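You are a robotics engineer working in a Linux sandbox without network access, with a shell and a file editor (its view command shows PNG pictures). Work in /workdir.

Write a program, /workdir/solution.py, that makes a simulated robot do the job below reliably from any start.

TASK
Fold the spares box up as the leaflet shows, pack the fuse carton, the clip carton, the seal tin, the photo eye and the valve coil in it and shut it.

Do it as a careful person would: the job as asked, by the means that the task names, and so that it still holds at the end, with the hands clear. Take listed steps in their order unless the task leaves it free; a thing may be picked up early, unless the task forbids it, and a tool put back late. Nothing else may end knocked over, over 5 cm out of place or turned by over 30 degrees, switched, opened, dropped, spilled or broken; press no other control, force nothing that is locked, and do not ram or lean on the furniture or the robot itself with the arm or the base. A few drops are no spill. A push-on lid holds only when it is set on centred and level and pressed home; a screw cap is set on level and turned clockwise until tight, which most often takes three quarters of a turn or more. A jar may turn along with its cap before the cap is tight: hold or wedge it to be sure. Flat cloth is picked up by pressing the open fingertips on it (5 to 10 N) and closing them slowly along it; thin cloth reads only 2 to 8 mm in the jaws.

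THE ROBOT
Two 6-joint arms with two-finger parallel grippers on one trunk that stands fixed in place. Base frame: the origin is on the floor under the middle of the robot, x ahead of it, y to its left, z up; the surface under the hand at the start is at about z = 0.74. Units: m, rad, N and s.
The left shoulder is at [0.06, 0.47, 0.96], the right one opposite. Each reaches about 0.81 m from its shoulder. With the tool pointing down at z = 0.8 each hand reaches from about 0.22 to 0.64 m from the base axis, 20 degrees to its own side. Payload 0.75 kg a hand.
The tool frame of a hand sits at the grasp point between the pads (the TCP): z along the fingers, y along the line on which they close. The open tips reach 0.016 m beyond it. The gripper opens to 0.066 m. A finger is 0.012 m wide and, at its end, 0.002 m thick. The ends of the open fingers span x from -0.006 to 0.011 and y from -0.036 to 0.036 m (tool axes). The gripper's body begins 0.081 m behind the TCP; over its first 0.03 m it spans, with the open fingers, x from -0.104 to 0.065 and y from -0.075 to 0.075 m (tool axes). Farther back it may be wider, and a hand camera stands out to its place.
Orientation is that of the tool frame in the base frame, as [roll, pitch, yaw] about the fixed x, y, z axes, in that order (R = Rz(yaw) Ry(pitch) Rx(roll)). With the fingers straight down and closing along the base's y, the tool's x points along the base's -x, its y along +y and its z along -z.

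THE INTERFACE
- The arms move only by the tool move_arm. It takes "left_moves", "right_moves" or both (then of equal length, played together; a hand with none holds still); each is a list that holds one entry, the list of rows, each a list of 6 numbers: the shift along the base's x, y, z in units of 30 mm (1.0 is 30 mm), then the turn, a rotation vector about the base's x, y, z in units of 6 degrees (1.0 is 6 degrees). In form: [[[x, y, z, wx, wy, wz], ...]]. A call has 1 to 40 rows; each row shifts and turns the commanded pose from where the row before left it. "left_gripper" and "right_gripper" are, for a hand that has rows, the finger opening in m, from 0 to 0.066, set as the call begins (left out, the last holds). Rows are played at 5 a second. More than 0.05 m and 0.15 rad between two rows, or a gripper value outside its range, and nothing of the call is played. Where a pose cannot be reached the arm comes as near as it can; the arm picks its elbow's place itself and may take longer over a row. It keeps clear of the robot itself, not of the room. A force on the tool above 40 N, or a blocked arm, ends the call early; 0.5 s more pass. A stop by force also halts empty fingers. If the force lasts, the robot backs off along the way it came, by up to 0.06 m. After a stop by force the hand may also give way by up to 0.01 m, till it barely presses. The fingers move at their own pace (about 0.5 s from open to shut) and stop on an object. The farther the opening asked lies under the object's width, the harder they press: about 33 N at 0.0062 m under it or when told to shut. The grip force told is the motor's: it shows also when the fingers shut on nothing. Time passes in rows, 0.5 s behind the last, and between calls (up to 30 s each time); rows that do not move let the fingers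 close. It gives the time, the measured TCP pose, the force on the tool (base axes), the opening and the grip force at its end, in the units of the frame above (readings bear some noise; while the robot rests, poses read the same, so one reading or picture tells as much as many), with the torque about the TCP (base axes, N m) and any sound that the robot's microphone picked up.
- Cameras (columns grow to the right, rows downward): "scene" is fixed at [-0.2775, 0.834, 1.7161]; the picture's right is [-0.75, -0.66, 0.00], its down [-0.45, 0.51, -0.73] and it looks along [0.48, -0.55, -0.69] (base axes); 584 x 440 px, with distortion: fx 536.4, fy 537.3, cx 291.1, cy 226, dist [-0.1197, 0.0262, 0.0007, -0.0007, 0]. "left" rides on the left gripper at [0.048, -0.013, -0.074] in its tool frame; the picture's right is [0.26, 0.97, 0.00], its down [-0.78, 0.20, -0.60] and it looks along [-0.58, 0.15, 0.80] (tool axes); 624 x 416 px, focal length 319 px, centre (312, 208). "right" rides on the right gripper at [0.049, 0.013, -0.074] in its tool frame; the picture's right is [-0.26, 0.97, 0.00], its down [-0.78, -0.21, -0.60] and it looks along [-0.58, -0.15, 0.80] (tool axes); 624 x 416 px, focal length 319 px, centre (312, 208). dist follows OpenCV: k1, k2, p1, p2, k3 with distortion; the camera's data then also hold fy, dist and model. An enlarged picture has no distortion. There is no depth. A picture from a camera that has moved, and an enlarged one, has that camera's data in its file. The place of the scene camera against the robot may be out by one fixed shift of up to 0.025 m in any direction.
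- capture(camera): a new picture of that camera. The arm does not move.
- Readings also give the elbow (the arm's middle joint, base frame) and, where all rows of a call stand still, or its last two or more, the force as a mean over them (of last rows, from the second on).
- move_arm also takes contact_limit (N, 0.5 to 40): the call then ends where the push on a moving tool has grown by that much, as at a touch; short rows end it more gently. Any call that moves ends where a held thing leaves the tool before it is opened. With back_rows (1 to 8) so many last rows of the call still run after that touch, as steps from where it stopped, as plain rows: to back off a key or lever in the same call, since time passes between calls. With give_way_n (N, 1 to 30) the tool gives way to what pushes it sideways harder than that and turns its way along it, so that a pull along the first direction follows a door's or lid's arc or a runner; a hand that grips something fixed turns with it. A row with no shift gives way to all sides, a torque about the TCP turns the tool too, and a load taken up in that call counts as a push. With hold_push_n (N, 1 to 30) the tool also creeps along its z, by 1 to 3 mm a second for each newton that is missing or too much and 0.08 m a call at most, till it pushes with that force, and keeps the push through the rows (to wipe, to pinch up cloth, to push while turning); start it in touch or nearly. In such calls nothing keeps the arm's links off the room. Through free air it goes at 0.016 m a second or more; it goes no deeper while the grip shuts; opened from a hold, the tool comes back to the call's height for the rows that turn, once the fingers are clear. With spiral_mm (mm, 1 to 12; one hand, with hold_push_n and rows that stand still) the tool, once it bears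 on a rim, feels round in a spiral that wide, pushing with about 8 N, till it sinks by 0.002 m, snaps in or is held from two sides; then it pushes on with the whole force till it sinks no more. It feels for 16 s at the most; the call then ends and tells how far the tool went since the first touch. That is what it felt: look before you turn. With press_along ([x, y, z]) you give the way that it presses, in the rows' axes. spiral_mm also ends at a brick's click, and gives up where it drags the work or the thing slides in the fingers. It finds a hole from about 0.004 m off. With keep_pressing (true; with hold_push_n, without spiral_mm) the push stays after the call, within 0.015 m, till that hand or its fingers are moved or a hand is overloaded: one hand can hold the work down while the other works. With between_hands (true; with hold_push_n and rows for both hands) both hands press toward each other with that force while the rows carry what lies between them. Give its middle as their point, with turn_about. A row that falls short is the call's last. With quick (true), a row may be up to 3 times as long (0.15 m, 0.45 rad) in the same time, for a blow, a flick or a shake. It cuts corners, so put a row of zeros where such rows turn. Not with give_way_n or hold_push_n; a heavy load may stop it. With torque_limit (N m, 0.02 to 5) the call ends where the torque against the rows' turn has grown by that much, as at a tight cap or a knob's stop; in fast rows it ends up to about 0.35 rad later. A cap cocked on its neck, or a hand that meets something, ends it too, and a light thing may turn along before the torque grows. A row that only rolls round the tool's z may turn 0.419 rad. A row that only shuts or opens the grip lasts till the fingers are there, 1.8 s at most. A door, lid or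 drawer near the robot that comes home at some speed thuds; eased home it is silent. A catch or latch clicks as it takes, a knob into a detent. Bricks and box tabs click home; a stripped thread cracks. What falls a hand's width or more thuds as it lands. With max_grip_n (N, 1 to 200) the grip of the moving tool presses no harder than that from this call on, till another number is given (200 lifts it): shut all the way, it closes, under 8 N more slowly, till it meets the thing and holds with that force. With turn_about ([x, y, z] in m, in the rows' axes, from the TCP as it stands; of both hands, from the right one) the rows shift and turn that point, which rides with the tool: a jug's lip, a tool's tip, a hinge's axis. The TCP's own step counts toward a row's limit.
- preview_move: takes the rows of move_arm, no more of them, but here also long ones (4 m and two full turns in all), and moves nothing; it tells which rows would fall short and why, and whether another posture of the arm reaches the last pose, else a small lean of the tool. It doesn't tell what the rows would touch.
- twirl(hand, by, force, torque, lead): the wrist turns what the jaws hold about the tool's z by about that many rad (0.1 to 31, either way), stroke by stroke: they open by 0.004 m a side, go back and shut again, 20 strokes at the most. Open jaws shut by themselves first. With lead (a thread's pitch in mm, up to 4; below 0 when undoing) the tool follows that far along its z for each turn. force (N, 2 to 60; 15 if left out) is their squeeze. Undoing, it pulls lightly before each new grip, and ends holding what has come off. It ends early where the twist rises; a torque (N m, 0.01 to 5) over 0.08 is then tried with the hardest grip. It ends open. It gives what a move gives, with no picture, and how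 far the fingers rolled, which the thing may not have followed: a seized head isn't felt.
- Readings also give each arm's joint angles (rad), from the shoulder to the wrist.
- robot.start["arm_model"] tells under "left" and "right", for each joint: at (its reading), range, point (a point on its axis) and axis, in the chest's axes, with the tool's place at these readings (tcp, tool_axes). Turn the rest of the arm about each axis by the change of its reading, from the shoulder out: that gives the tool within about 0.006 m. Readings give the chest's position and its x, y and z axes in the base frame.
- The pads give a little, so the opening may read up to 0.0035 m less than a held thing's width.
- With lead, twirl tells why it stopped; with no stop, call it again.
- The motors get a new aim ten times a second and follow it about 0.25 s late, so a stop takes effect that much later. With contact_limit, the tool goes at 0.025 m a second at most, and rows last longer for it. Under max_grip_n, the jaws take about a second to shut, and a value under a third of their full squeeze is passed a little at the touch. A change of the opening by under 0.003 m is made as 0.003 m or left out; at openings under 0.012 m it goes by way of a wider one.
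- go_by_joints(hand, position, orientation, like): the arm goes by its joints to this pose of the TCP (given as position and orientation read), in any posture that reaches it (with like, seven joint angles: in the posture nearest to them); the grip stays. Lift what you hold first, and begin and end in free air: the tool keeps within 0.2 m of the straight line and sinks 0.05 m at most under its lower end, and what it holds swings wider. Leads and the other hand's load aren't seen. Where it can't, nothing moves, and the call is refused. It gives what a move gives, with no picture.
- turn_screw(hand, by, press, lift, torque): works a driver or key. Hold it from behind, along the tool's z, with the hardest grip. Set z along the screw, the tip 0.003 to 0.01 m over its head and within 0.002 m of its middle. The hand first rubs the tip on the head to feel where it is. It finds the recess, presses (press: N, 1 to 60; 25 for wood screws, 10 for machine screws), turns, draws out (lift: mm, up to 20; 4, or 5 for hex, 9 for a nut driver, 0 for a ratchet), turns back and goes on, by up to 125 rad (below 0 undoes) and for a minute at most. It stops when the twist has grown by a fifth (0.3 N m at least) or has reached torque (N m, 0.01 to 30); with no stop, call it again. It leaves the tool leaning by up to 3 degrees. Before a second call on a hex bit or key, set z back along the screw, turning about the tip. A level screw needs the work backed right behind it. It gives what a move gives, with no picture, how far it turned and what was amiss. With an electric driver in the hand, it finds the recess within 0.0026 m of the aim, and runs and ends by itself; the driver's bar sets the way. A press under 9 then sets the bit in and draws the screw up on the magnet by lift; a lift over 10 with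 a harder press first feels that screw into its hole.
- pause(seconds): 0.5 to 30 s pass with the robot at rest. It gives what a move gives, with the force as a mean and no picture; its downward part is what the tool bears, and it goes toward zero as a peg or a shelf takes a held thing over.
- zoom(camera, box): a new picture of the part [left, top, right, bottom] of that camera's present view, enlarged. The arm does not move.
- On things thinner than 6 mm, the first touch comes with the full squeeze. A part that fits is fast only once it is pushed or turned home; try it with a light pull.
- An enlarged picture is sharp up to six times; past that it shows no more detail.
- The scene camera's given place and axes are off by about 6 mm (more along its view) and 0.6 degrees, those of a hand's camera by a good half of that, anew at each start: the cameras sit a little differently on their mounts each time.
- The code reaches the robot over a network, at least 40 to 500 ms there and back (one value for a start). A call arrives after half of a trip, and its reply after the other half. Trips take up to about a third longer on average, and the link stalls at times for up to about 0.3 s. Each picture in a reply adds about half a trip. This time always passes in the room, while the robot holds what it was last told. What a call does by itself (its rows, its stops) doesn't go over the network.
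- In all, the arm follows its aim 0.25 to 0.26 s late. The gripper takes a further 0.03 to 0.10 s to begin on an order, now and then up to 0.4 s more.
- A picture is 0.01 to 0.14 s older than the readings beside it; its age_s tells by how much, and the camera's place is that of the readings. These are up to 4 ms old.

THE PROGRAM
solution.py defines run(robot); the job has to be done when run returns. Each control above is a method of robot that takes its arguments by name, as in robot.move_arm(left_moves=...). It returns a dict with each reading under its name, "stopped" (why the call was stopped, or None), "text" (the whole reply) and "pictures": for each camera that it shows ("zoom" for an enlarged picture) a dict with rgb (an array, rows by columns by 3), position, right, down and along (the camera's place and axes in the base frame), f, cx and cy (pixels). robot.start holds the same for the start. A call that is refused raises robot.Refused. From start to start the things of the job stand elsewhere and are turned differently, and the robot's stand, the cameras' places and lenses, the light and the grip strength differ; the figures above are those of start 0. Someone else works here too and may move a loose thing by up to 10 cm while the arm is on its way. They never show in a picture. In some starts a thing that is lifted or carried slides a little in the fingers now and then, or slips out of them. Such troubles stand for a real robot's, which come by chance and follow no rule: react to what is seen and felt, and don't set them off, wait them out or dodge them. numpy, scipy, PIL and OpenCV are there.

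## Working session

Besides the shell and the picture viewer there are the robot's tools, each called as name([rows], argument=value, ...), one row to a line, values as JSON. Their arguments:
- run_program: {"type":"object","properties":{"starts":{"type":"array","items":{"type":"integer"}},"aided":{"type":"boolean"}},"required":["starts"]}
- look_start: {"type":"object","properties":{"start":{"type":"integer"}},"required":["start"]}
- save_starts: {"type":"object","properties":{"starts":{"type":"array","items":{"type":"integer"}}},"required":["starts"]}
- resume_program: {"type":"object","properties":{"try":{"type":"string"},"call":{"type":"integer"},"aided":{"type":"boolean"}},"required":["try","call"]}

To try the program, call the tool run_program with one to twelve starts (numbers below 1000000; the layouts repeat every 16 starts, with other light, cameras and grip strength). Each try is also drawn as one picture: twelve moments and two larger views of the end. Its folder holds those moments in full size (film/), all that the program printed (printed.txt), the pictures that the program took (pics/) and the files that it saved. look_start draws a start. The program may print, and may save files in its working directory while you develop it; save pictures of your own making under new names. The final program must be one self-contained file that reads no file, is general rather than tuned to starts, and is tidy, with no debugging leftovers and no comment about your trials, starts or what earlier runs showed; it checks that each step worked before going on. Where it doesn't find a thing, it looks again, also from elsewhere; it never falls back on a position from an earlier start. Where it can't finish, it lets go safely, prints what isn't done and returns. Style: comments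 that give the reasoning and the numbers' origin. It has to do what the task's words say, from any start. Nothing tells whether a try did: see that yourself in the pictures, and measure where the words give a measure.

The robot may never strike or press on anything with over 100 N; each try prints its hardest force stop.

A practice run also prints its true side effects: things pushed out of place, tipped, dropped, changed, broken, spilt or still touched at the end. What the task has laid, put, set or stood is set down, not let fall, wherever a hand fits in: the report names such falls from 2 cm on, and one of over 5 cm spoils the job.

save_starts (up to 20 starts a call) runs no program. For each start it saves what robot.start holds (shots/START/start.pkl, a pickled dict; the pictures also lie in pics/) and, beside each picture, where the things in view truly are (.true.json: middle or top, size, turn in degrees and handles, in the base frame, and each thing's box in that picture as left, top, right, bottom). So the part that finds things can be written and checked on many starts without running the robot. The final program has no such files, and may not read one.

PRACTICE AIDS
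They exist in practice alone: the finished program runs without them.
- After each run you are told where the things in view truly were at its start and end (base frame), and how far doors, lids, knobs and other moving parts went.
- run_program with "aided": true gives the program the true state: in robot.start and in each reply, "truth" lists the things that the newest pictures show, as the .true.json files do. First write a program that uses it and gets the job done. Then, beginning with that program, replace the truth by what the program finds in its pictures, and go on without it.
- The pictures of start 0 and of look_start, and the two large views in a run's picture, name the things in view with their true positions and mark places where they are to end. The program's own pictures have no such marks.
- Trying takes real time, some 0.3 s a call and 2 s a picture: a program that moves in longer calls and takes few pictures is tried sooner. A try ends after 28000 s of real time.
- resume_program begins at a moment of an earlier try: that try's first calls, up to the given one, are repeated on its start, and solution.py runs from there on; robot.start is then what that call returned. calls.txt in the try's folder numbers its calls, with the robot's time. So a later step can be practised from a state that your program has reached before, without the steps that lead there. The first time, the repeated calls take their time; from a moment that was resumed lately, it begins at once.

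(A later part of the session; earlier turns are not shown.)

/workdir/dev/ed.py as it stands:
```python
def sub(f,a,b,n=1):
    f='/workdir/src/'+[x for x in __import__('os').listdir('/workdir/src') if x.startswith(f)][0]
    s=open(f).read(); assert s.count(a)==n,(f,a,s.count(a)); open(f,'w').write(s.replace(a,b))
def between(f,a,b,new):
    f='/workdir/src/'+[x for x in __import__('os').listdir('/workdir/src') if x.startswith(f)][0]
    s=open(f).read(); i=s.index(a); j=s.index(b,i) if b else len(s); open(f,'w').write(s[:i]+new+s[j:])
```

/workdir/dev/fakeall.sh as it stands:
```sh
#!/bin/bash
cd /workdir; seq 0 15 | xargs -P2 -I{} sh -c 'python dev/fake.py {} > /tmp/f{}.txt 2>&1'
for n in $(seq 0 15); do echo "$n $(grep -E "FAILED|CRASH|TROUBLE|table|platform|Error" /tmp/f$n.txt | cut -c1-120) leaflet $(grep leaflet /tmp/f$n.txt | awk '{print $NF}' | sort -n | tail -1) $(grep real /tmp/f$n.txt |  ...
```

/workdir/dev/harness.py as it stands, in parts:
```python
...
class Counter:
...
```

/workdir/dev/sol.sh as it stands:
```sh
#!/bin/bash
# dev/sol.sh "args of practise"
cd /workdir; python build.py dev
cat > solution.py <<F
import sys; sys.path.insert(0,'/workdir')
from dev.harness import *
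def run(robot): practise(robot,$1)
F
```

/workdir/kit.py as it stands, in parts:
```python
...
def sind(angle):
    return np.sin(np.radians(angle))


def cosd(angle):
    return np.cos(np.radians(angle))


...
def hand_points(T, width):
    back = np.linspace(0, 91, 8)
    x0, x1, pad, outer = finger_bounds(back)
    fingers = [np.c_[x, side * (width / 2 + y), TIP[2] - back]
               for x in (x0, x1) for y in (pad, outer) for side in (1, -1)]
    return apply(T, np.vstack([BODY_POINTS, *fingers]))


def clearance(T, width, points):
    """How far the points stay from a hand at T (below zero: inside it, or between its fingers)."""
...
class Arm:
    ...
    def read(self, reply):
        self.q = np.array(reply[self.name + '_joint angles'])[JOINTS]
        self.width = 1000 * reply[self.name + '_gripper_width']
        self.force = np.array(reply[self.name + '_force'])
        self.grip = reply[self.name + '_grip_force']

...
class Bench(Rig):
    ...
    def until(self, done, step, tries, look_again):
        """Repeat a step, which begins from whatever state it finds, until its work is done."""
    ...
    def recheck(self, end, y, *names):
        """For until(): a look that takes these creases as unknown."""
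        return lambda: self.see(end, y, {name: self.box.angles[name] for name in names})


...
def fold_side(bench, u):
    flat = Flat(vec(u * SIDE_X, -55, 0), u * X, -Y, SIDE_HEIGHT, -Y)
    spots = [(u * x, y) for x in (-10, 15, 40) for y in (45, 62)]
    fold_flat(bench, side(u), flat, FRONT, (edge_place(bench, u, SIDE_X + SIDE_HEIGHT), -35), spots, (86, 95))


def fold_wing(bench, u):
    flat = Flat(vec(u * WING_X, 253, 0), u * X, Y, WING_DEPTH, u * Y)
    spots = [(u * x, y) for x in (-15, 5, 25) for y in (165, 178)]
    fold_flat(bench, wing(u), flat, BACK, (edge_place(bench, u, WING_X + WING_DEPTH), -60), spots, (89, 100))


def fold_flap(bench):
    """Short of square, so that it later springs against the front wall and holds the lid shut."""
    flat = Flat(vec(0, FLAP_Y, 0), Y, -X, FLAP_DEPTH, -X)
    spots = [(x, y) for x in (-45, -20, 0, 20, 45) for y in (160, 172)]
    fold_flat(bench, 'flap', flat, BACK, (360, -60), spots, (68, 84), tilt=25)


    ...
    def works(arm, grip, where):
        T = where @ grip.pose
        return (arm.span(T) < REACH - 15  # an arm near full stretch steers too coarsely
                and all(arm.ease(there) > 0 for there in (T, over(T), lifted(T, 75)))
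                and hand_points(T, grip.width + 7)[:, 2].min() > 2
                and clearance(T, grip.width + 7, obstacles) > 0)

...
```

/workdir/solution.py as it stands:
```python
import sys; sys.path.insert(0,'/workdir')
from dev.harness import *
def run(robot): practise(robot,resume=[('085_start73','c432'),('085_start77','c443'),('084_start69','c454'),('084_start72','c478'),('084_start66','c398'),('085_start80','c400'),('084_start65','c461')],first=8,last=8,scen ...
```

```bash
cd /workdir; cat src/h_pack.py src/j_run.py
```

```text
# ----------------------------------------------------------------------------------- packing

GRIP_FORCE = 12.0  # holds several times a part's weight and spares the light cartons
GRIP_HEIGHT = 8.0  # fingertips just under a part's middle
INSIDE = vec(0, 5.5, CARD)  # middle of the floor that the doubled front wall and the flap leave free

# The tool's pose in the part's frame, the part's width there, and the least that the fingers may read.
Grip = namedtuple('Grip', 'pose width least')
Move = namedtuple('Move', 'arm grip goal')


def part_points(lie):
    ends = corners(lie.size)[::3 if is_round(lie.size) else 1]
    return apply(lie.pose, np.linspace(ends[:, None], ends[None], 7).reshape(-1, 3))


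def obstacles_to(bench, part):
    card = bench.box.cloud()
    return np.vstack([card[card[:, 2] > 5]] + [part_points(lie) for p, lie in bench.lies.items() if p != part])


def room_around(bench, part):
    """From the part's middle to the nearest other thing."""
    return length(obstacles_to(bench, part) - middle_of(bench.lies[part])).min(initial=np.inf)


def note_parts(bench, view):
    """Note where the view shows parts, and return those. One view would misjudge a propped part."""
    seen = {part: lie for part in PARTS
            if not (part in bench.lies and bench.lies[part].propped) and (lie := measure_part(view, part))}
    bench.lies.update(seen)
    return seen


def look_about(bench, target, distance):
    arm = bench.arm_near(target)
    bench.withdraw(bench.other(arm))
    return bench.views(arm, target, unit(X + 0.6 * unit((target - arm.shoulder) * (1, 1, 0))), distance)


def look_for(bench, part, spot, sides):
    """Look at the spot from so many sides, and from all if the part shows near something that it may lean on."""
    views = []
    for view in look_about(bench, spot, 330):
        views.append(view)
        if part in note_parts(bench, view) and room_around(bench, part) > part.size[0] / 2 + 12:
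            return True
        if len(views) >= sides and part not in bench.lies:
            break
    level, propped = bench.lies.get(part), measure_propped(views, part)
    if propped and not (level and length(middle_of(propped) - middle_of(level)) < 8):
        bench.lies[part] = propped
    return part in bench.lies


def find_part(bench, part):
    """Look where it was last seen, then all over the table, then all over from other sides."""
    spots = [vec(x, way * y, 0) for x, y in ((360, 350), (520, 300), (270, 300), (320, 490), (560, 480), (620, 150), (380, 100))
             for way in (-1, 1)]
    looks = []
    if last := bench.lies.pop(part, None):
        looks.append((middle_of(last) * (1, 1, 0), 5))
        spots.sort(key=lambda spot: length(spot - middle_of(last)))
    looks += [(spot, sides) for sides in (1, 4) for spot in spots]
    if not any(look_for(bench, part, *look) for look in looks):
        raise Trouble(f'the {part.name} is not to be found')


def hand_axes(yaw, roll, lean):
    yaw, roll, lean = np.radians((yaw, roll, lean))
    return rotation(yaw * UP) @ rotation(roll * X) @ rotation(lean * Y) @ tool_axes(-UP, X)


def best_first(lie, costs):
    """Grips in the order of their costs. It also counts if the hand gets far out, where the leaflet stands."""
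    def cost(entry):
        return entry[0] + max(0, apply(lie.pose @ entry[1].pose, BODY_POINTS)[:, 0].max() - 600) / 3

    return [grip for _, grip in sorted(costs, key=cost)]


def square_grips(lie):
    """Grips across the breadth of a part that lies level, upright ones first."""
    costs, width = [], lie.size[1]
    for lean, roll, yaw in product(range(-36, 37, 12), (0, 8, -8), range(0, 360, 30 if is_round(lie.size) else 180)):
        R = hand_axes(yaw, roll, lean)
        T = pose(R, (GRIP_HEIGHT + abs(roll) / 6) * UP - R @ TIP)
        costs.append((abs(lean) + 3 * abs(roll), Grip(T, width, width - 5.5)))  # the pads give by up to 3.5 mm
    return [] if lie.propped else best_first(lie, costs)


def all_grips(bench, part):
    """A part that is propped or hemmed in may also be taken askew, where it is narrowest.

    It may then turn in the fingers, down to its thickness, so that only serves to put it aside.
    """
    lie, costs = bench.lies[part], []
    if lie.propped or room_around(bench, part) < 80:
        along = np.degrees(angle_about(UP, X, lie.pose[:3, 0]))
        for yaw, roll, lean in product(range(0, 360, 15), range(-24, 25, 12), range(-36, 37, 18)):
            R = hand_axes(along + yaw, roll, lean)
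            T, width = pose(R, middle_of(lie) - R @ TIP), np.ptp(apply(lie.pose, corners(lie.size)) @ R[:, 1])
            if width < OPEN - 5:
                costs.append((width + (abs(roll) + abs(lean)) / 4, Grip(inverse(lie.pose) @ T, width, 13)))
    return square_grips(lie) + best_first(lie, costs)


def stance(lie):
    """A propped part is put down turned toward flat, by up to 40 degrees, so that it settles flat."""
    R = lie.pose[:3, :3]
    R = rotation(0.7 * cross(np.copysign(1, R[2, 2]) * R[:, 2], UP)) @ R
    points = corners(lie.size) @ R.T
    return pose(R, -vec(*points.mean(axis=0)[:2], points[:, 2].min()))


def over(T):
    """Just above a grip, and enough to the camera's side to have all of the part in the picture."""
    return T @ pose(p=(16, 0, -72))


def plan_move(bench, part, grips, goals):
    """An arm and a grip that serve where the part lies and at one of the goals; or None."""
    lie, obstacles = bench.lies[part], obstacles_to(bench, part)

    def works(arm, grip, where):
        T = where @ grip.pose
        return (arm.span(T) < REACH - 15  # an arm near full stretch steers too coarsely
                and all(arm.ease(there) > 0 for there in (T, over(T), lifted(T, 75)))
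                and hand_points(T, grip.width + 7)[:, 2].min() > 2
                and clearance(T, grip.width + 7, obstacles) > 0)

    for grip, arm in product(grips, sorted(bench.arms, key=lambda arm: -arm.side * lie.pose[1, 3])):
        if works(arm, grip, lie.pose):
            goal = next((goal for goal in goals if works(arm, grip, goal)), None)
            if goal is not None:
                return Move(arm, grip, goal)
    return None


def can_take(bench, part):
    return plan_move(bench, part, all_grips(bench, part), [bench.lies[part].pose]) is not None


def holds(arm, grip):
    return grip.least < arm.width < grip.width + 2.5 and arm.grip > GRIP_FORCE / 2


def has_stayed(bench, part, arm, come_over):
    """A last look from just above. It notes how the part lies, and tells whether that is still as planned."""
    lie, seen = bench.lies[part], measure_part(bench.view(arm), part)
    unclear = not seen or seen.size != lie.size
    if unclear:  # gone, or hard to tell from what is behind it
        find_part(bench, part)
        seen = bench.lies[part]
        if seen.propped or seen.size != lie.size:
            return False
    # A round part has no yaw, and the others look the same after half a turn.
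    turn = 0 if is_round(seen.size) else wrapped(2 * difference(lie.pose, seen.pose)[5]) / 2
    bench.lies[part] = Lie(pose(rotation(turn * UP) @ lie.pose[:3, :3], seen.pose[:3, 3]), seen.size)
    if length(difference(lie.pose, seen.pose)[:3]) > 12 or abs(turn) > 0.25:
        return False
    if unclear:
        come_over()
    return True


def pick_up(bench, part, move):
    """Grip the part, unless it has been moved."""
    arm, grip, lie = move.arm, move.grip, bench.lies[part]
    T, obstacles = lie.pose @ grip.pose, obstacles_to(bench, part)
    openings = [w for w in (OPEN, grip.width + 16) if clearance(T, w, obstacles) > 4 and hand_points(T, w)[:, 2].min() > 2]
    width = min(OPEN, max(openings, default=grip.width + 8))

    def come_over():
        bench.make_room(bench.other(arm), [over(T), lifted(move.goal @ grip.pose, 70)])
        bench.travel(arm, over(T), OPEN)

    come_over()
    if not lie.propped and not has_stayed(bench, part, arm, come_over):
        return False
    T = bench.lies[part].pose @ grip.pose
    bench.go(arm, backed(T, 32 + 15 * lie.propped), width=width, within=1.5)
    bench.go(arm, T, 6, within=1.5)
    bench.squeeze(arm, 0, GRIP_FORCE)
    if not holds(arm, grip):
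        raise Trouble(f'the {part.name} was not between the fingers')
    return True


def set_down(bench, arm, T):
    """Carry what the hand holds over all card, and lower it until the hand is at T."""
    height = max(40, bench.box.cloud()[:, 2].max() + 14)
    above, = arm.follow([lifted(T, height)])
    bench.go(arm, lifted(arm.aimed(), max(20, height + T[2, 3] - arm.aimed()[2, 3])), 12)
    bench.play({arm: arm.glide(arm.aim, above) + [above]}, take_up=False)
    bench.settle(arm, 4)
    bench.go(arm, lifted(T, 10), 10, within=1.5)
    bench.go(arm, T, 4)


def move_part(bench, part, move):
    """Pick the part up, set it down at the goal and see how it lies. Tells whether it was moved."""
    if not pick_up(bench, part, move):
        return False
    arm, grip, T = move.arm, move.grip, move.goal @ move.grip.pose
    origin, arm.cargo = arm.aimed(), grip.least
    try:
        set_down(bench, arm, T)
    except Trouble:
        if holds(arm, grip):  # something is in the way, so it goes back
            set_down(bench, arm, origin)
        raise
    finally:
        arm.cargo = 0
        bench.lies[part] = Lie(pose(move.goal[:3, :3], arm.tool()[:3, 3] * (1, 1, 0)), part.size)  # to look there first
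    bench.squeeze(arm, grip.width + 7, 200)
    bench.go(arm, backed(T, 65), 10)
    bench.go(arm, over(T), width=OPEN)
    if part not in note_parts(bench, bench.view(arm)):
        find_part(bench, part)
    return True


def work_area(bench):
    """Points over which the blank will pass as it is turned square and moved about."""
    start, goal = bench.box.place, bench.squared_place(MIDDLE_X, -35)
    places = [*np.linspace(start, goal, 6), *(bench.squared_place(x, y) for x in (360, 425) for y in (-85, 40))]
    return np.vstack([bench.box.changed(place=place).cloud()[::3, :2] for place in places])


def is_aside(area, point):
    return length(area - point[:2]).min() > 52  # half a part's diagonal, and room for the blank to stray


def shows_table(view, point):
    points = point + np.vstack([np.c_[radius * AROUND, np.zeros(len(AROUND))] for radius in (15, 30, 45)])
    return view.sample(view.project(apply(inverse(view.camera), points)))[3].mean() > 0.95


def draw_in(bench, part):
    """A fingertip gets where a grip does not. It slides the part off a wall, or into the arm's best range."""
    lie = bench.lies[part]
    top = middle_of(lie) + lie.size[2] / 2 * UP
    arm, inward = bench.arm_near(top), (bench.box.point(INSIDE) - top) * (1, 1, 0)
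    shift = 20 * unit(inward) if length(inward) < 105 else 90 * unit(vec(400, arm.side * 400, top[2]) - top)
    T = roomiest_press(arm, [top - 4 * unit(shift)], shift, obstacles_to(bench, part))  # off middle, lest it tip
    if T is None:
        raise Trouble(f'the {part.name} is out of reach')
    bench.make_room(bench.other(arm), [T])
    bench.press(arm, T, 9)
    bench.slide(arm, shift, 9)
    bench.relax(arm)
    bench.lies[part] = lie._replace(pose=shifted(lie.pose, shift))
    find_part(bench, part)


def put_aside(bench, part, area):
    """Move the part to a bare spot beside the work area, where its arm reaches it well."""
    if not can_take(bench, part):
        return draw_in(bench, part)
    for way in np.copysign(1, bench.lies[part].pose[1, 3]) * vec(1, -1):
        spots = [vec(x, way * y, 0) for y in (370, 430, 465) for x in (400, 315, 485, 360, 440, 280)]
        for view in islice(look_about(bench, vec(400, way * 430, 0), 360), 3):
            note_parts(bench, view)
            others = [middle_of(lie) for p, lie in bench.lies.items() if p != part]
            bare = [spot for spot in spots if is_aside(area, spot) and shows_table(view, spot)
                    and all(length(spot - other) > 80 for other in others)]
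            put = stance(bench.lies[part])
            goals = [on_table(*spot[:2], yaw) @ put for spot in bare for yaw in np.arange(12) * np.pi / 6]
            if move := plan_move(bench, part, all_grips(bench, part), goals):
                return move_part(bench, part, move)
    raise Trouble(f'there is no room for the {part.name}')


def clear_work_area(bench):
    area = work_area(bench)
    for part in PARTS:
        if part not in bench.lies:
            find_part(bench, part)
    for part in sorted(PARTS, key=lambda part: -abs(bench.lies[part].pose[1, 3])):
        bench.until(lambda: part in bench.lies and is_aside(area, middle_of(bench.lies[part])),
                    lambda _: put_aside(bench, part, area), 5, lambda: find_part(bench, part))


def slot_poses(box, part):
    """Lengthwise along y, either way round, with 9 mm to spare at each end."""
    x, row = part.slot
    middle = box.point(INSIDE + (x, 33.5 * row * box.hand, 0))
    return [pose(rotation((box.place[2] + turn) * UP), middle) for turn in (np.pi / 2, -np.pi / 2)]


def is_inside(bench, part):
    """In the box, and clear of where the wings and the flap come down."""
    points = apply(inverse(bench.box.frame()), part_points(bench.lies[part]))
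    return (abs(points - INSIDE) < (82, 73.5, 42)).all()


def place_box(bench):
    """Square in the middle, for packing and shutting. Its doubled front wall is the handle."""
    arm, goal = bench.arm_at(FRONT), bench.squared_place(MIDDLE_X, 0)

    def on_wall(height):
        return grip_pose(bench.box, (0, -78, height), -UP, -X)

    def step(_):
        bench.withdraw(*bench.arms)
        middle = bench.box.point(INSIDE)  # what lies in it goes along, and has to be seen anew
        bench.lies = {part: lie for part, lie in bench.lies.items() if length(middle_of(lie) - middle) > 120}
        take_card(bench, arm, 'front wall', on_wall(75), on_wall(34))  # the tips stay above the parts
        bench.box = bench.box.changed(place=goal)
        bench.go(arm, on_wall(34), 8, within=3)
        bench.squeeze(arm, 30, 200)
        bench.see(FRONT, -40)

    bench.until(lambda: (abs(bench.box.place - goal) < (18, 18, 0.08)).all(), step, 4, bench.recheck(FRONT, -40))


def pack(bench, part):
    """A part that falls into the box is set down anew, if the fingers fit beside it."""
    packed = False

    def step(_):
        nonlocal packed
        if move := plan_move(bench, part, square_grips(bench.lies[part]), slot_poses(bench.box, part)):
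            moved = move_part(bench, part, move)
            bench.see(BACK if move.arm is bench.arm_at(BACK) else FRONT, 0)
            off = middle_of(bench.lies[part]) - slot_poses(bench.box, part)[0][:3, 3]
            packed = moved and is_inside(bench, part) and length(off[:2]) < 12
        elif is_inside(bench, part) and not can_take(bench, part):
            packed = True
        else:
            put_aside(bench, part, work_area(bench))
            look_again()

    def look_again():
        bench.see(FRONT, -40)
        place_box(bench)
        find_part(bench, part)

    place_box(bench)
    find_part(bench, part)
    bench.until(lambda: packed, step, 8, look_again)
# ----------------------------------------------------------------------------------- the job

STEPS = [('find the blank', Bench.calibrate),
         ('clear the work area', clear_work_area),
         *[(f'fold up the {side(u)}', fold_side, u) for u in (FAR, NEAR)],
         *[(f'turn in the {ear(u, v)}', fold_ear, u, v) for v in (BACK, FRONT) for u in (NEAR, FAR)],
         ('raise and lock the front wall', fold_front),
         *[(f'crease the {wing(u)}', fold_wing, u) for u in (NEAR, FAR)],
         ('crease the flap', fold_flap),
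         ('set the box square', place_box),
         *[(f'pack the {part.name}', pack, part) for part in PARTS],
         ('shut the lid', shut_lid),
         ('press it home', press_home)]


def run(robot):
    bench = Bench(robot)
    for k, (what, step, *arguments) in enumerate(STEPS):
        try:
            step(bench, *arguments)
        except Exception as trouble:  # whatever it was, the hands still have to get clear
            print(f'Could not {what}: {trouble}.')
            print('Not done:', '; '.join(what for what, *_ in STEPS[k:]))
            break
    try:
        bench.let_go()
        for arm in bench.arms:
            bench.park(arm)
    except (Trouble, robot.Refused) as trouble:
        print(f'The hands are not clear: {trouble}.')
```

```bash
cd /workdir; cat src/e_sight.py
```

```text
# ------------------------------------------------------------------------------------- sight
# Only the hand cameras are used: they share the errors of the arms that carry them.

GOOD_SHARE = 0.65  # of an outline that has to match; the rest may lie in shade or before other things
Sighting = namedtuple('Sighting', 'arm q camera covariance share')


class View:
    """A hand camera's picture, with the table's colour taken as neutral."""

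    def __init__(self, picture, arm, tint=None):
        self.arm, self.q, self.camera = arm, arm.q, arm.camera()
        self.f, self.centre = picture['f'], vec(picture['cx'], picture['cy']) - 0.5
        rgb = cv2.GaussianBlur(picture['rgb'].astype(np.float32), (0, 0), 0.7) + 4
        self.size = vec(rgb.shape[1], rgb.shape[0])
        self.tint = table_tint(rgb) if tint is None else tint
        rgb = rgb / self.tint
        self.rgb = rgb / np.percentile(rgb.mean(axis=2), 70)  # the camera sets its own exposure
        self.light = np.log(self.rgb.mean(axis=2))
        self.warmth = np.log(rgb[..., 0] / rgb[..., 2])  # 0 on the table and 0.5 on card, even in shade

    def project(self, points):
        """Pixels of points given in the camera's frame."""
        return self.centre + self.f * points[..., :2] / np.maximum(points[..., 2:], 1)

    def rays(self, pixels):
        return np.concatenate([(pixels - self.centre) / self.f, np.ones_like(pixels[..., :1])], axis=-1)

    def ground(self, pixels, height=0):
        """Where the pixels' rays meet a level at that height."""
        rays = self.rays(pixels) @ self.camera[:3, :3].T
        return self.camera[:3, 3] + rays * (height - self.camera[2, 3]) / np.minimum(rays[..., 2:], -0.01)

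    def sample(self, pixels):
        """Warmth and light at the pixels, and whether they show card or table.

        What is dark is the robot and tells nothing, nor does what lies off the picture.
        """
        at = np.moveaxis(pixels, -1, 0)[::-1]
        warmth = map_coordinates(self.warmth, at, order=1)
        light = map_coordinates(self.light, at, order=1, cval=-9)
        # Light thrown back by the card warms the black fingers a little, and shaded card far more.
        card = (warmth > 0.22 - 0.17 * np.minimum(light, 0)) & (warmth < 1.0) & (light > -1.7)
        return warmth, light, card, (warmth < 0.17) & (light > -0.7)


def table_tint(rgb):
    """The colour of the table: the largest bright thing in view that has next to no colour."""
    pixels = rgb[::4, ::4].reshape(-1, 3)
    pixels = pixels[pixels.mean(axis=1) > np.median(pixels.mean(axis=1))]
    warmth = np.log(pixels[:, 0] / pixels[:, 2])
    tint = np.median(pixels[warmth < np.percentile(warmth, 15) + 0.08], axis=0)
    return tint / tint.mean()


def rim_points():
    """Panel number, place and outward normal of points 7 mm apart on all rims."""
    rows = []
    for k, panel in enumerate(PANELS.values()):
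        for a, b, normal in rims(panel.outline):
            n = int(length(b - a) / 7)
            rows += [(k, *(a + (b - a) * (i + 0.5) / n), CARD / 2, *normal, 0) for i in range(n)]
    rows = np.array(rows)
    return rows[:, 0].astype(int), rows[:, 1:4], rows[:, 4:]


RIM_PANEL, RIM_POINT, RIM_NORMAL = rim_points()
# Each panel as the planes that bound it: normal and distance.
FACES = [np.array([(0, 0, 1, CARD), (0, 0, -1, 0)] + [(*n, 0, n @ a) for a, _, n in rims(panel.outline)])
         for panel in PANELS.values()]


def seen_frames(box, camera):
    return inverse(camera) @ np.array(list(box.frames().values()))


def card_depth(frames, rays):
    """How far ahead of the camera each ray first meets card; infinite where it does not."""
    depth = np.full(len(rays), np.inf)
    for T, faces in zip(frames, FACES):
        normals = T[:3, :3] @ faces[:, :3].T
        slopes = rays @ normals
        crossings = (faces[:, 3] + T[:3, 3] @ normals) / np.where(slopes == 0, 1e-9, slopes)
        enter = np.where(slopes < 0, crossings, 0).max(axis=1)
        leave = np.where(slopes >= 0, crossings, np.inf).min(axis=1)
        depth = np.where(enter < leave, np.minimum(depth, enter), depth)
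    return depth


class Edges:
    """The rims that a view should show: against the table (outline) or against farther card."""

    def __init__(self, view, frames):
        R, origin = frames[RIM_PANEL, :3, :3], frames[RIM_PANEL, :3, 3]
        middle = np.einsum('nij,nj->ni', R, RIM_POINT) + origin
        outward = np.einsum('nij,nj->ni', R, RIM_NORMAL)
        # Of a rim's two corners, the one counts where a face in view meets a hidden one.
        corner = -CARD / 2 * np.sign((middle * R[:, :, 2]).sum(axis=1) * (middle * outward).sum(axis=1))
        points = middle + corner[:, None] * R[:, :, 2]
        pixels = view.project(points)
        normals = unit((view.project(points + np.cross(outward, R[:, :, 2])) - pixels)[:, ::-1] * (1, -1) + 1e-9)
        normals *= np.sign((normals * (pixels - view.project(middle - outward))).sum(axis=1))[:, None]
        keep = np.flatnonzero((points[:, 2] > 40) & (abs(pixels - view.centre) < view.size / 2 - 4).all(axis=1))
        inside, outside = (card_depth(frames, view.rays(pixels[keep] + step * normals[keep])) - points[keep, 2]
                           for step in (-0.5, 3))
        shown = (inside > -5) & (outside > 10)
        keep = keep[shown]
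        self.view, self.panels, self.outline = view, RIM_PANEL[keep], np.isinf(outside[shown])
        self.points = RIM_POINT[keep] + corner[keep, None] * UP
        self.pixels, self.normals = pixels[keep], normals[keep]

    def moved(self, frames):
        """How many pixels outward the edges would lie with the panels at these frames."""
        T = frames[self.panels]
        points = np.einsum('nij,nj->ni', T[:, :3, :3], self.points) + T[:, :3, 3]
        return ((self.view.project(points) - self.pixels) * self.normals).sum(axis=1)

    def match(self, reach):
        """Offset and strength (0 to 1) of the picture's best edge within reach of each point.

        The third result tells which points are not hidden by the robot.
        """
        steps = np.arange(-reach - 4, reach + 5)
        warmth, light, card, table = self.view.sample(
            self.pixels[:, None] + steps[:, None] * self.normals[:, None])
        outline = (warmth[:, 2:-4] - warmth[:, 4:-2]) / 0.15 * (card[:, :-6] & table[:, 6:])
        shading = abs(light[:, 2:-4] - light[:, 4:-2]) / 0.12 * (card[:, :-6] & card[:, 6:])
        edge = np.where(self.outline[:, None], outline, shading)
        k = 1 + np.argmax(edge[:, 1:-1] * (1 - 0.5 * (steps[4:-4] / reach) ** 2), axis=1)
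        before, peak, after = (edge[np.arange(len(k)), k + i] for i in (-1, 0, 1))
        between = np.clip((after - before) / np.maximum(4 * peak - 2 * before - 2 * after, 1e-6), -1, 1)
        known = (card | table)[:, [reach, reach + 8]].all(axis=1)
        return steps[k + 3] + between, np.clip(peak, 0, 1) ** 2, known

    def agreement(self):
        """For each point in plain view, how well the picture bears it out (0 to 1)."""
        offsets, strength, known = self.match(3)
        return (strength / (1 + (offsets / 2.5) ** 4))[known], self.outline[known]


def fit_edges(view, model, x, expected, spread, reaches):
    """The parameters for which the model's edges lie on the picture's, and their covariance.

    model(x) gives the panels' frames as the camera sees them. Edges are sought ever nearer.
    """
    for reach in reaches:
        edges = Edges(view, model(x))
        offsets, strength, _ = edges.match(reach)
        J = jacobian(lambda x: edges.moved(model(x)), x, spread / 1000)
        step, noise = np.zeros(len(x)), reach / 5
        for _ in range(6):
            # Neighbouring points err together, so eight of them count as one.
            weights = strength / (noise ** 2 + (offsets - J @ step) ** 2) / 8
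            certainty = J.T @ (J * weights[:, None]) + np.diag(spread ** -2.0)
            step = np.linalg.solve(certainty, J.T @ (weights * offsets) - (x - expected) / spread ** 2)
        x = x + step
    return x, np.linalg.inv(certainty)


def outline_share(view, frames):
    """How much of the outline in view lies where it should; nothing if too little is in view."""
    agreement, outline = Edges(view, frames).agreement()
    return agreement[outline].mean() if outline.sum() >= 25 else 0


def sight_blank(view, box):
    """Where the camera truly is against the flat blank."""
    def model(x):
        return seen_frames(box, view.camera @ nudge(x))

    x, covariance = fit_edges(view, model, np.zeros(6), 0, np.repeat((15, 0.06), 3), (40, 40, 24, 12, 6, 3, 2))
    camera = inverse(on_table(*box.place)) @ view.camera @ nudge(x)
    return Sighting(view.arm, view.q, camera, covariance, outline_share(view, model(x)))


def measure_box(view, box, unsure=()):
    """The box as the view shows it, starting from the expected one; or None.

    Creases that were folded before may have crept by 2 degrees. The unsure ones, just worked
    on, may stand anywhere. The calibrated camera is good to 0.5 mm and 0.1 degrees.
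    """
    names = [name for name in HINGES if name in unsure or box.angles[name]]
    expected = np.r_[np.zeros(6), box.place, [box.angles[name] for name in names]]
    spread = np.r_[np.repeat((0.5, 0.002), 3), 20, 20, 0.1, [15 if name in unsure else 2 for name in names]]

    def shape(x):
        return box.changed(dict(zip(names, x[9:])), x[6:9])

    def model(x):
        return seen_frames(shape(x), view.camera @ nudge(x[:6]))

    pixels = np.mgrid[:view.size[0]:6, :view.size[1]:6].reshape(2, -1).T
    _, _, card, table = view.sample(pixels)

    def score(x, k, angle):
        """Print on the card makes edges too, so it also counts what the shape would cover."""
        frames = model(np.r_[x[:k], angle, x[k + 1:]])
        covered = np.isfinite(card_depth(frames, view.rays(pixels)))
        return ((Edges(view, frames).agreement()[0] - 0.4).sum() - abs(angle - expected[k]) / 20
                + card[covered].sum() - 2 * table[covered].sum())

    x, _ = fit_edges(view, model, expected, expected, spread, (30, 16, 8, 4))
    for k, name in enumerate(names, 9):  # a panel comes before those that hang on it
        if name in unsure:
            least = -60 if name in EARS else 0
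            most = 93 if name in STOPPED else max(100, expected[k] + 40)
            x[k] = max([min(x[k], most), *np.arange(least, most, 3)], key=lambda angle: score(x, k, angle))
    x, _ = fit_edges(view, model, x, expected, spread, (5, 3, 3))
    return shape(x) if outline_share(view, model(x)) > GOOD_SHARE else None


def search_box(view, box, yaws):
    """Where a box of this shape may lie, best guess first, one for each yaw.

    The picture is laid onto the table in 4 mm cells and compared with the box's outline.
    """
    cell, corner = 4, vec(-200, -800)
    grid = corner + cell * np.indices((300, 400)).transpose(1, 2, 0)
    _, _, card, table = view.sample(view.project(apply(inverse(view.camera), np.dstack([grid, 0 * grid[..., 0]]))))
    evidence = card.astype(np.float32) - table
    lens, guesses = view.camera[:3, 3], []
    for yaw in yaws:
        shape = np.zeros((181, 181), np.uint8)
        for name, T in box.changed(place=(*box.place[:2], yaw)).frames().items():
            points = apply(T, POINTS[name])
            points = lens + (points - lens) * lens[2] / np.maximum(lens[2] - points[:, 2:], 50)
            cells = np.rint((points[:, :2] - box.place[:2]) / cell).astype(np.int32) + 90
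            cv2.fillConvexPoly(shape, cv2.convexHull(cells[:, ::-1].copy()), 1)
        pattern = 2 * shape.astype(np.float32) - cv2.dilate(shape, np.ones((13, 13)))  # card, ringed by table
        scores = cv2.matchTemplate(evidence, pattern, cv2.TM_CCORR)
        best = vec(*np.unravel_index(scores.argmax(), scores.shape))
        guesses.append((scores.max(), (*(corner + cell * (best + 90)), yaw)))
    return [place for _, place in sorted(guesses, reverse=True)]


# What an arm's calibration may be out by: joint offsets (the wrist's are the large ones),
# then shift and turn of its stand, then shift and turn of its camera.
ERROR_SPREAD = np.r_[0.012, 0.012, 0.012, 0.05, 0.05, 0.012, np.repeat((7, 0.008, 3, 0.007), 3)]


def calibration_views(arm, box, number):
    """Joint readings for views of the blank that tell most about the arm's errors."""
    random, candidates = np.random.default_rng(0), []
    for _ in range(5000):
        target = box.point((random.uniform(-90, 90), random.uniform(-140, 260), 0))
        heading = angle_about(UP, X, target - arm.shoulder) + random.uniform(-1.5, 1.5)
        R = rotation(heading * UP) @ rotation(random.uniform(2.4, np.pi) * Y) @ rotation(random.uniform(-3, 3) * UP)
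        lens = pose(R) @ arm.eye
        T = pose(R, target - random.uniform(220, 340) * lens[:3, 2] - lens[:3, 3])
        steep, free = lens[2, 2] < -0.65, T[2, 3] > 100 and 270 < T[0, 3] < box.place[0] + 50
        if steep and free and arm.ease(T) > 5:
            candidates.append(arm.solve(T))
        if len(candidates) == 70:
            break
    errors = arm.errors

    def slopes(q):
        def change(errors):
            arm.calibrate(errors)
            return twist(inverse(camera) @ arm.camera(q)) / np.repeat((1.5, 0.004), 3)

        arm.calibrate(errors)
        camera = arm.camera(q)
        return jacobian(change, errors, ERROR_SPREAD / 1000)

    gains = [J.T @ J for J in map(slopes, candidates)]
    arm.calibrate(errors)
    certainty, chosen = np.diag(ERROR_SPREAD ** -2), []
    for _ in range(min(number, len(candidates))):
        k = np.argmax([np.linalg.slogdet(certainty + gain)[1] for gain in gains])
        certainty = certainty + gains.pop(k)
        chosen.append(candidates.pop(k))
    return sorted(chosen, key=lambda q: q[5])


def adjust(arms, sightings, place):
    """Calibrate the arms so that all sightings of the blank agree.

    Returns where the blank lies, and by how many standard deviations each sighting is off.
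    """
    floor = np.diag(np.repeat((0.5, 0.0015), 3) ** 2)  # what no calibration explains: flex, reading steps
    scales = [np.linalg.cholesky(np.linalg.inv(s.covariance + floor)).T for s in sightings]
    spread = np.r_[ERROR_SPREAD, ERROR_SPREAD, 100, 100, 0.3]

    def misfit(x):
        for arm, errors in zip(arms, (x[:18], x[18:36])):
            arm.calibrate(errors)
        blank = on_table(*x[36:])
        return np.concatenate([(x - np.r_[np.zeros(36), place]) / spread] + [
            scale @ twist(inverse(blank @ s.camera) @ s.arm.camera(s.q)) for s, scale in zip(sightings, scales)])

    x = least_squares(misfit, np.r_[arms[0].errors, arms[1].errors, place],
                      loss='soft_l1', f_scale=2, x_scale=spread, ftol=1e-4).x
    return x[36:], length(misfit(x)[39:].reshape(-1, 6))


# The parts in the task's order. Size: of the coloured body, without plug or pins. Hue: in
# degrees, None for black. Slot: x and row in the box. Three narrow parts share the right row
# and two broad ones the left, which leaves room for a finger on both sides of each.
Part = namedtuple('Part', 'name size hue slot')
RED, ORANGE, GREEN, BLUE = 0, 23, 135, 220
PARTS = [Part('fuse carton', (56, 36, 20), RED, (0, -1)),
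         Part('clip carton', (60, 40, 20), BLUE, (32, 1)),
         Part('seal tin', (47, 47, 18), GREEN, (-32, 1)),
         Part('photo eye', (44, 30, 20), ORANGE, (48, -1)),
         Part('valve coil', (36, 30, 21), None, (-48, -1))]
# How a part lies. The pose's origin is in the middle of its underside, with x along it.
Lie = namedtuple('Lie', 'pose size propped', defaults=[False])
# A patch in a view: how far its outline reaches in each direction, where it is, a pixel's size there.
Blob = namedtuple('Blob', 'view outline middle pixel')
AROUND = np.array([(cosd(a), sind(a)) for a in range(0, 360, 15)])
FITS = 1.8  # an outline's greatest misfit: a blurred edge is off by up to 1 mm, a partly hidden one by more


def is_round(size):
    return size[0] == size[1]


def corners(size):
    outline = AROUND if is_round(size) else product((-1, 1), repeat=2)
    return np.array([(x / 2, y / 2, z) for x, y in outline for z in (0, 1)]) * size


def middle_of(lie):
    return apply(lie.pose, lie.size[2] / 2 * UP)


def colour_mask(view, hue):
    hues, saturation, value = cv2.split(cv2.cvtColor(view.rgb.astype(np.float32), cv2.COLOR_RGB2HSV))

    def near(hue, spread):
        return (abs((hues - hue + 180) % 360 - 180) < spread) & (saturation > 0.23) & (value > 0.1)

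    if hue is None:
        return (value < 0.55) & (saturation * value < 0.12)
    if hue != ORANGE:
        return near(hue, 11 if hue == RED else 30)
    # The nearer a pixel comes to the card's hue of 31, the stronger its colour has to be.
    # Where red blurs into card it makes orange, too.
    return (near(hue, 11) & (saturation * value * (31 - hues) > 2.4)
            & (cv2.dilate(near(RED, 11).astype(np.uint8), np.ones((5, 5))) == 0))


def blobs(view, part):
    """The patches of the part's colour and about its size that lie within reach.

    Shaded rims of the card are black too, and may tie a black part to other dark things. So
    those patches are also given without what is thinner than 5 and than 9 pixels.
    """
    long, broad, high = part.size
    mask = cv2.morphologyEx(colour_mask(view, part.hue).astype(np.uint8), cv2.MORPH_CLOSE, np.ones((3, 3)))
    for thinnest in (1, 5, 9) if part.hue is None else (1,):
        thick = cv2.morphologyEx(mask, cv2.MORPH_OPEN, cv2.getStructuringElement(cv2.MORPH_ELLIPSE, (thinnest,) * 2))
        for contour in cv2.findContours(thick, cv2.RETR_EXTERNAL, cv2.CHAIN_APPROX_SIMPLE)[0]:
            rim = contour[:, 0].astype(float)
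            middle = view.ground((rim.min(axis=0) + rim.max(axis=0)) / 2, high / 2)
            pixel = apply(inverse(view.camera), middle)[2] / view.f
            whole = 0 < rim.min() and (rim < view.size - 1).all()
            within_reach = 170 < middle[0] < 760 and abs(middle[1]) < 660
            if whole and within_reach and 0.8 * broad < np.ptp(rim, axis=0).max() * pixel < 2.2 * long:
                yield Blob(view, (rim @ AROUND.T).max(axis=0) + 0.5, middle, pixel)  # the rim joins pixels' middles


def overhang(blob, points):
    """How far the points reach beyond the blob in each direction."""
    pixels = blob.view.project(apply(inverse(blob.view.camera), points))
    return ((pixels @ AROUND.T).max(axis=0) - blob.outline) * blob.pixel


def measure_part(view, part):
    """How the part lies, from the blob whose outline fits its shape; or None."""
    long, broad, high = part.size
    best, lie = FITS, None
    # A part that has fallen may lie on its side; that has to fit clearly better.
    stances = ((part.size, 0), ((long, high, broad), 0.5))
    for blob, (size, handicap), yaw in product(blobs(view, part), stances, (0, 0.8, 1.6, 2.4)):
        points = corners(size)
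        fit = least_squares(lambda x: overhang(blob, apply(on_table(*x), points)), (*blob.middle[:2], yaw),
                            x_scale=(1, 1, 0.05), ftol=1e-3, max_nfev=15)
        error = np.sqrt(np.mean(fit.fun ** 2)) + handicap
        if error < best:
            best, lie = error, Lie(on_table(*fit.x), size)
    return lie


def fit_freely(group, points):
    """The pose (as a twist) of points about their middle that best fits all these blobs, and its error."""
    def excess(x, scale=1):
        return np.concatenate([overhang(blob, apply(nudge(x), scale * points)) for blob in group])

    def misfit(x):  # some of the part may be hidden, so reaching beyond a blob counts as 2 mm at most
        over = excess(x)
        return np.minimum(over, 2 * np.tanh(over / 2))

    # Roughly where it is, then which ways it may be turned, then the likeliest of those exactly.
    middle = least_squares(lambda p: excess(np.r_[p, 0, 0, 0], 0.7), group[0].middle).x
    guesses = [np.r_[middle, turn] for turn in product(np.arange(-1.6, 1.7, 0.4), repeat=3)]
    fits = [least_squares(misfit, guess, x_scale=np.repeat((1, 0.05), 3), ftol=1e-3, max_nfev=40)
            for guess in sorted(guesses, key=lambda x: abs(excess(x)).sum())[:10]]
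    best = min(fits, key=lambda fit: fit.cost)
    return best.x, np.sqrt(np.mean(best.fun ** 2))


def measure_propped(views, part):
    """How a part lies that has fallen against something; or None. That takes three views or more."""
    below = pose(p=-part.size[2] / 2 * UP)
    patches = [found for view in views if (found := list(blobs(view, part)))]
    groups = {}
    for seed in sum(patches, []):  # a raised part seems to lie elsewhere from each side
        nearest = [min(found, key=lambda blob: length(blob.middle - seed.middle)) for found in patches]
        group = [blob for blob in nearest if length(blob.middle - seed.middle) < 50]
        if len(group) >= 3:
            groups[tuple(map(id, group))] = group
    best, lie = FITS, None
    for group in groups.values():
        x, error = fit_freely(group, apply(below, corners(part.size)))
        if error < best and 5 < x[2] < 90:
            best, lie = error, Lie(nudge(x) @ below, part.size, True)
    return lie
```

```bash
cd /workdir; cat build.py; python build.py; cat > dev/unused.py <<'E'
"""names defined in solution.py that nothing uses; unused locals and arguments; long lines"""
import ast,collections
src=open('/workdir/solution.py').read(); t=ast.parse(src)
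loads=collections.Counter(n.id for n in ast.walk(t) if isinstance(n,ast.Name) and isinstance(n.ctx,ast.Load))
attrs=collections.Counter(n.attr for n in ast.walk(t) if isinstance(n,ast.Attribute) and isinstance(n.ctx,ast.Load))
for n in t.body:
    names=[n.name] if isinstance(n,(ast.FunctionDef,ast.ClassDef)) else [x.id for g in n.targets for x in ast.walk(g) if isinstance(x,ast.Name) and isinstance(x.ctx,ast.Store)] if isinstance(n,ast.Assign) else [(a.asname or a.name) for a in n.names] if isinstance(n,(ast.Import,ast.ImportFrom)) else []
    for x in names:
        if not loads[x]: print('unused',x)
    if isinstance(n,ast.ClassDef):
        for m in n.body:
            if isinstance(m,ast.FunctionDef) and not attrs[m.name] and not m.name.startswith('__'): print('unused method',m.name)
for n in ast.walk(t):
    if isinstance(n,ast.Attribute) and isinstance(n.ctx,ast.Store) and not attrs[n.attr]: print('unused attribute',n.attr)
    if isinstance(n,ast.FunctionDef):
        L={x.id for x in ast.walk(n) if isinstance(x,ast.Name) and isinstance(x.ctx,ast.Load)}
        for x in {x.id for x in ast.walk(n) if isinstance(x,ast.Name) and isinstance(x.ctx,ast.Store)}|{a.arg for a in n.args.args}:
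            if x not in L and x not in('_','self') and not any(isinstance(y,ast.Nonlocal) and x in y.names for y in ast.walk(n)): print('unused local',n.name,x)
print('lines',src.count('\n'),'longest',max(map(len,src.split('\n'))),'over 120:',[i+1 for i,l in enumerate(src.split('\n')) if len(l)>120])
E
python dev/unused.py
```

```text
"""python build.py        -> solution.py (final, self-contained)
   python build.py dev    -> kit.py only (imported by the practice harness)"""
import glob,sys
text='\n\n'.join(open(f).read().rstrip('\n')+'\n' for f in sorted(glob.glob('/workdir/src/*.py')))
open('/workdir/kit.py','w').write(text)
if len(sys.argv)==1: open('/workdir/solution.py','w').write(text)
unused run
lines 2313 longest 128 over 120: [1521, 1565, 1842, 1955]
```

```bash
cd /workdir; for n in 1521 1565 1842 1955; do sed -n ${n}p solution.py; done; awk 'length>118' solution.py | wc -l
```

```text
    bench.until(lambda: bench.box.angles[name] >= stands[0] + 2 - len(held), step, 16, bench.recheck(end, look_at, name))
    outward, camera = (v * Y * cosd(a) + (UP * cosd(stand) - u * X * sind(stand)) * sind(a) for a in (angle, max(angle, 0)))
    spots = [vec(x, way * y, 0) for x, y in ((360, 350), (520, 300), (270, 300), (320, 490), (560, 480), (620, 150), (380, 100))
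    openings = [w for w in (OPEN, grip.width + 16) if clearance(T, w, obstacles) > 4 and hand_points(T, w)[:, 2].min() > 2]
6
```

```bash
cd /workdir; python - <<'E'
import sys; sys.path.insert(0,'dev')
from ed import *
sub('g','''    bench.until(lambda: bench.box.angles[name] >= stands[0] + 2 - len(held), step, 16, bench.recheck(end, look_at, name))
''','''    def standing():  # each further sweep gains less, so a degree less will do
        return bench.box.angles[name] >= stands[0] + 2 - len(held)

    bench.until(standing, step, 16, bench.recheck(end, look_at, name))
''')
sub('g','''    outward, camera = (v * Y * cosd(a) + (UP * cosd(stand) - u * X * sind(stand)) * sind(a) for a in (angle, max(angle, 0)))
''','''    inward = UP * cosd(stand) - u * X * sind(stand)
    outward, camera = (v * Y * cosd(a) + inward * sind(a) for a in (angle, max(angle, 0)))
''')
sub('h','''    spots = [vec(x, way * y, 0) for x, y in ((360, 350), (520, 300), (270, 300), (320, 490), (560, 480), (620, 150), (380, 100))
             for way in (-1, 1)]
''','''    one_half = ((360, 350), (520, 300), (270, 300), (320, 490), (560, 480), (620, 150), (380, 100))
    spots = [vec(x, way * y, 0) for x, y in one_half for way in (-1, 1)]
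''')
sub('h','''    openings = [w for w in (OPEN, grip.width + 16) if clearance(T, w, obstacles) > 4 and hand_points(T, w)[:, 2].min() > 2]
''','''    openings = [w for w in (OPEN, grip.width + 16)
                if clearance(T, w, obstacles) > 4 and hand_points(T, w)[:, 2].min() > 2]
''')
E
grep -n "stands" src/g_fold.py
```

```text
23:    One fingertip presses just inside the crease, the other stands on the table against the
29:    level = rock - np.degrees(CARD / width)  # the outer tip stands lower by the card's thickness
97:def fold_flat(bench, name, flat, end, place, spots, stands, tilt=8):
98:    """Fold a flat panel until it stands within the range given; the arm at that end works."""
100:    held = [min(160, (stands[0] + 6) / KEPT)]
118:        short = stands[0] + 3 - bench.box.angles[name]
122:        return bench.box.angles[name] >= stands[0] + 2 - len(held)
```

```bash
cd /workdir; python - <<'E'
import sys; sys.path.insert(0,'dev')
from ed import *
sub('g','spots, stands, tilt=8):\n    """Fold a flat panel until it stands within the range given; the arm at that end works."""','spots, least, tilt=8):\n    """Fold a flat panel until it stands at the least angle or a little more; the arm at that end works."""')
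sub('g','stands[0]','least',3)
sub('g','spots, (86, 95))','spots, 86)')
sub('g','spots, (89, 100))','spots, 89)')
sub('g','spots, (68, 84), tilt','spots, 68, tilt')
E
python build.py; python dev/unused.py; cp solution.py dev/solution_094.py; dev/sol.sh "scene=False"; timeout 560 dev/fakeall.sh 2>&1 | cut -c1-150 | tail -20
```

```text
unused run
lines 2318 longest 120 over 120: []
0  leaflet 569.6  0:60 1:60 12:11 13:21 14:23 15:23 16:21 17:24 18:39 19:7 total 651
1  leaflet 585.7  0:61 1:97 12:11 13:21 14:23 15:23 16:21 17:23 18:39 19:7 total 677
2  leaflet 567.7  0:61 1:92 12:11 13:21 14:23 15:23 16:21 17:23 18:39 19:7 total 673
3  leaflet 569.5  0:61 1:90 12:11 13:21 14:24 15:23 16:21 17:24 18:39 19:7 total 673
4  leaflet 605.7  0:60 1:109 12:11 13:22 14:23 15:23 16:21 17:23 18:38 19:7 total 699
5  leaflet   0:61 1:97 12:11 13:21 14:23 15:23 16:21 17:23 18:39 19:7 total 676
6  leaflet 576.7  0:62 1:77 12:11 13:21 14:23 15:23 16:21 17:23 18:39 19:7 total 660
7  leaflet 681.2  0:61 1:65 12:11 13:45 14:23 15:23 16:21 17:23 18:39 19:7 total 679
8  leaflet   0:61 1:63 12:11 13:21 14:24 15:23 16:21 17:23 18:39 19:7 total 655
9  leaflet   0:61 1:76 12:11 13:21 14:23 15:23 16:21 17:23 18:39 19:7 total 656
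10  leaflet 681.9  0:61 1:78 12:11 13:37 14:23 15:23 16:21 17:23 18:39 19:7 total 686
11  leaflet   0:61 1:45 12:11 13:21 14:23 15:23 16:21 17:23 18:39 19:7 total 624
12  leaflet   0:61 1:82 12:11 13:21 14:23 15:23 16:21 17:23 18:39 19:7 total 671
13  leaflet 595.2  0:60 1:57 12:11 13:21 14:23 15:23 16:21 17:23 18:39 19:7 total 638
14  leaflet   0:60 1:51 12:11 13:21 14:24 15:23 16:21 17:23 18:39 19:7 total 641
15  leaflet 574.2  0:61 1:66 12:11 13:21 14:23 15:23 16:21 17:23 18:39 19:7 total 646
```

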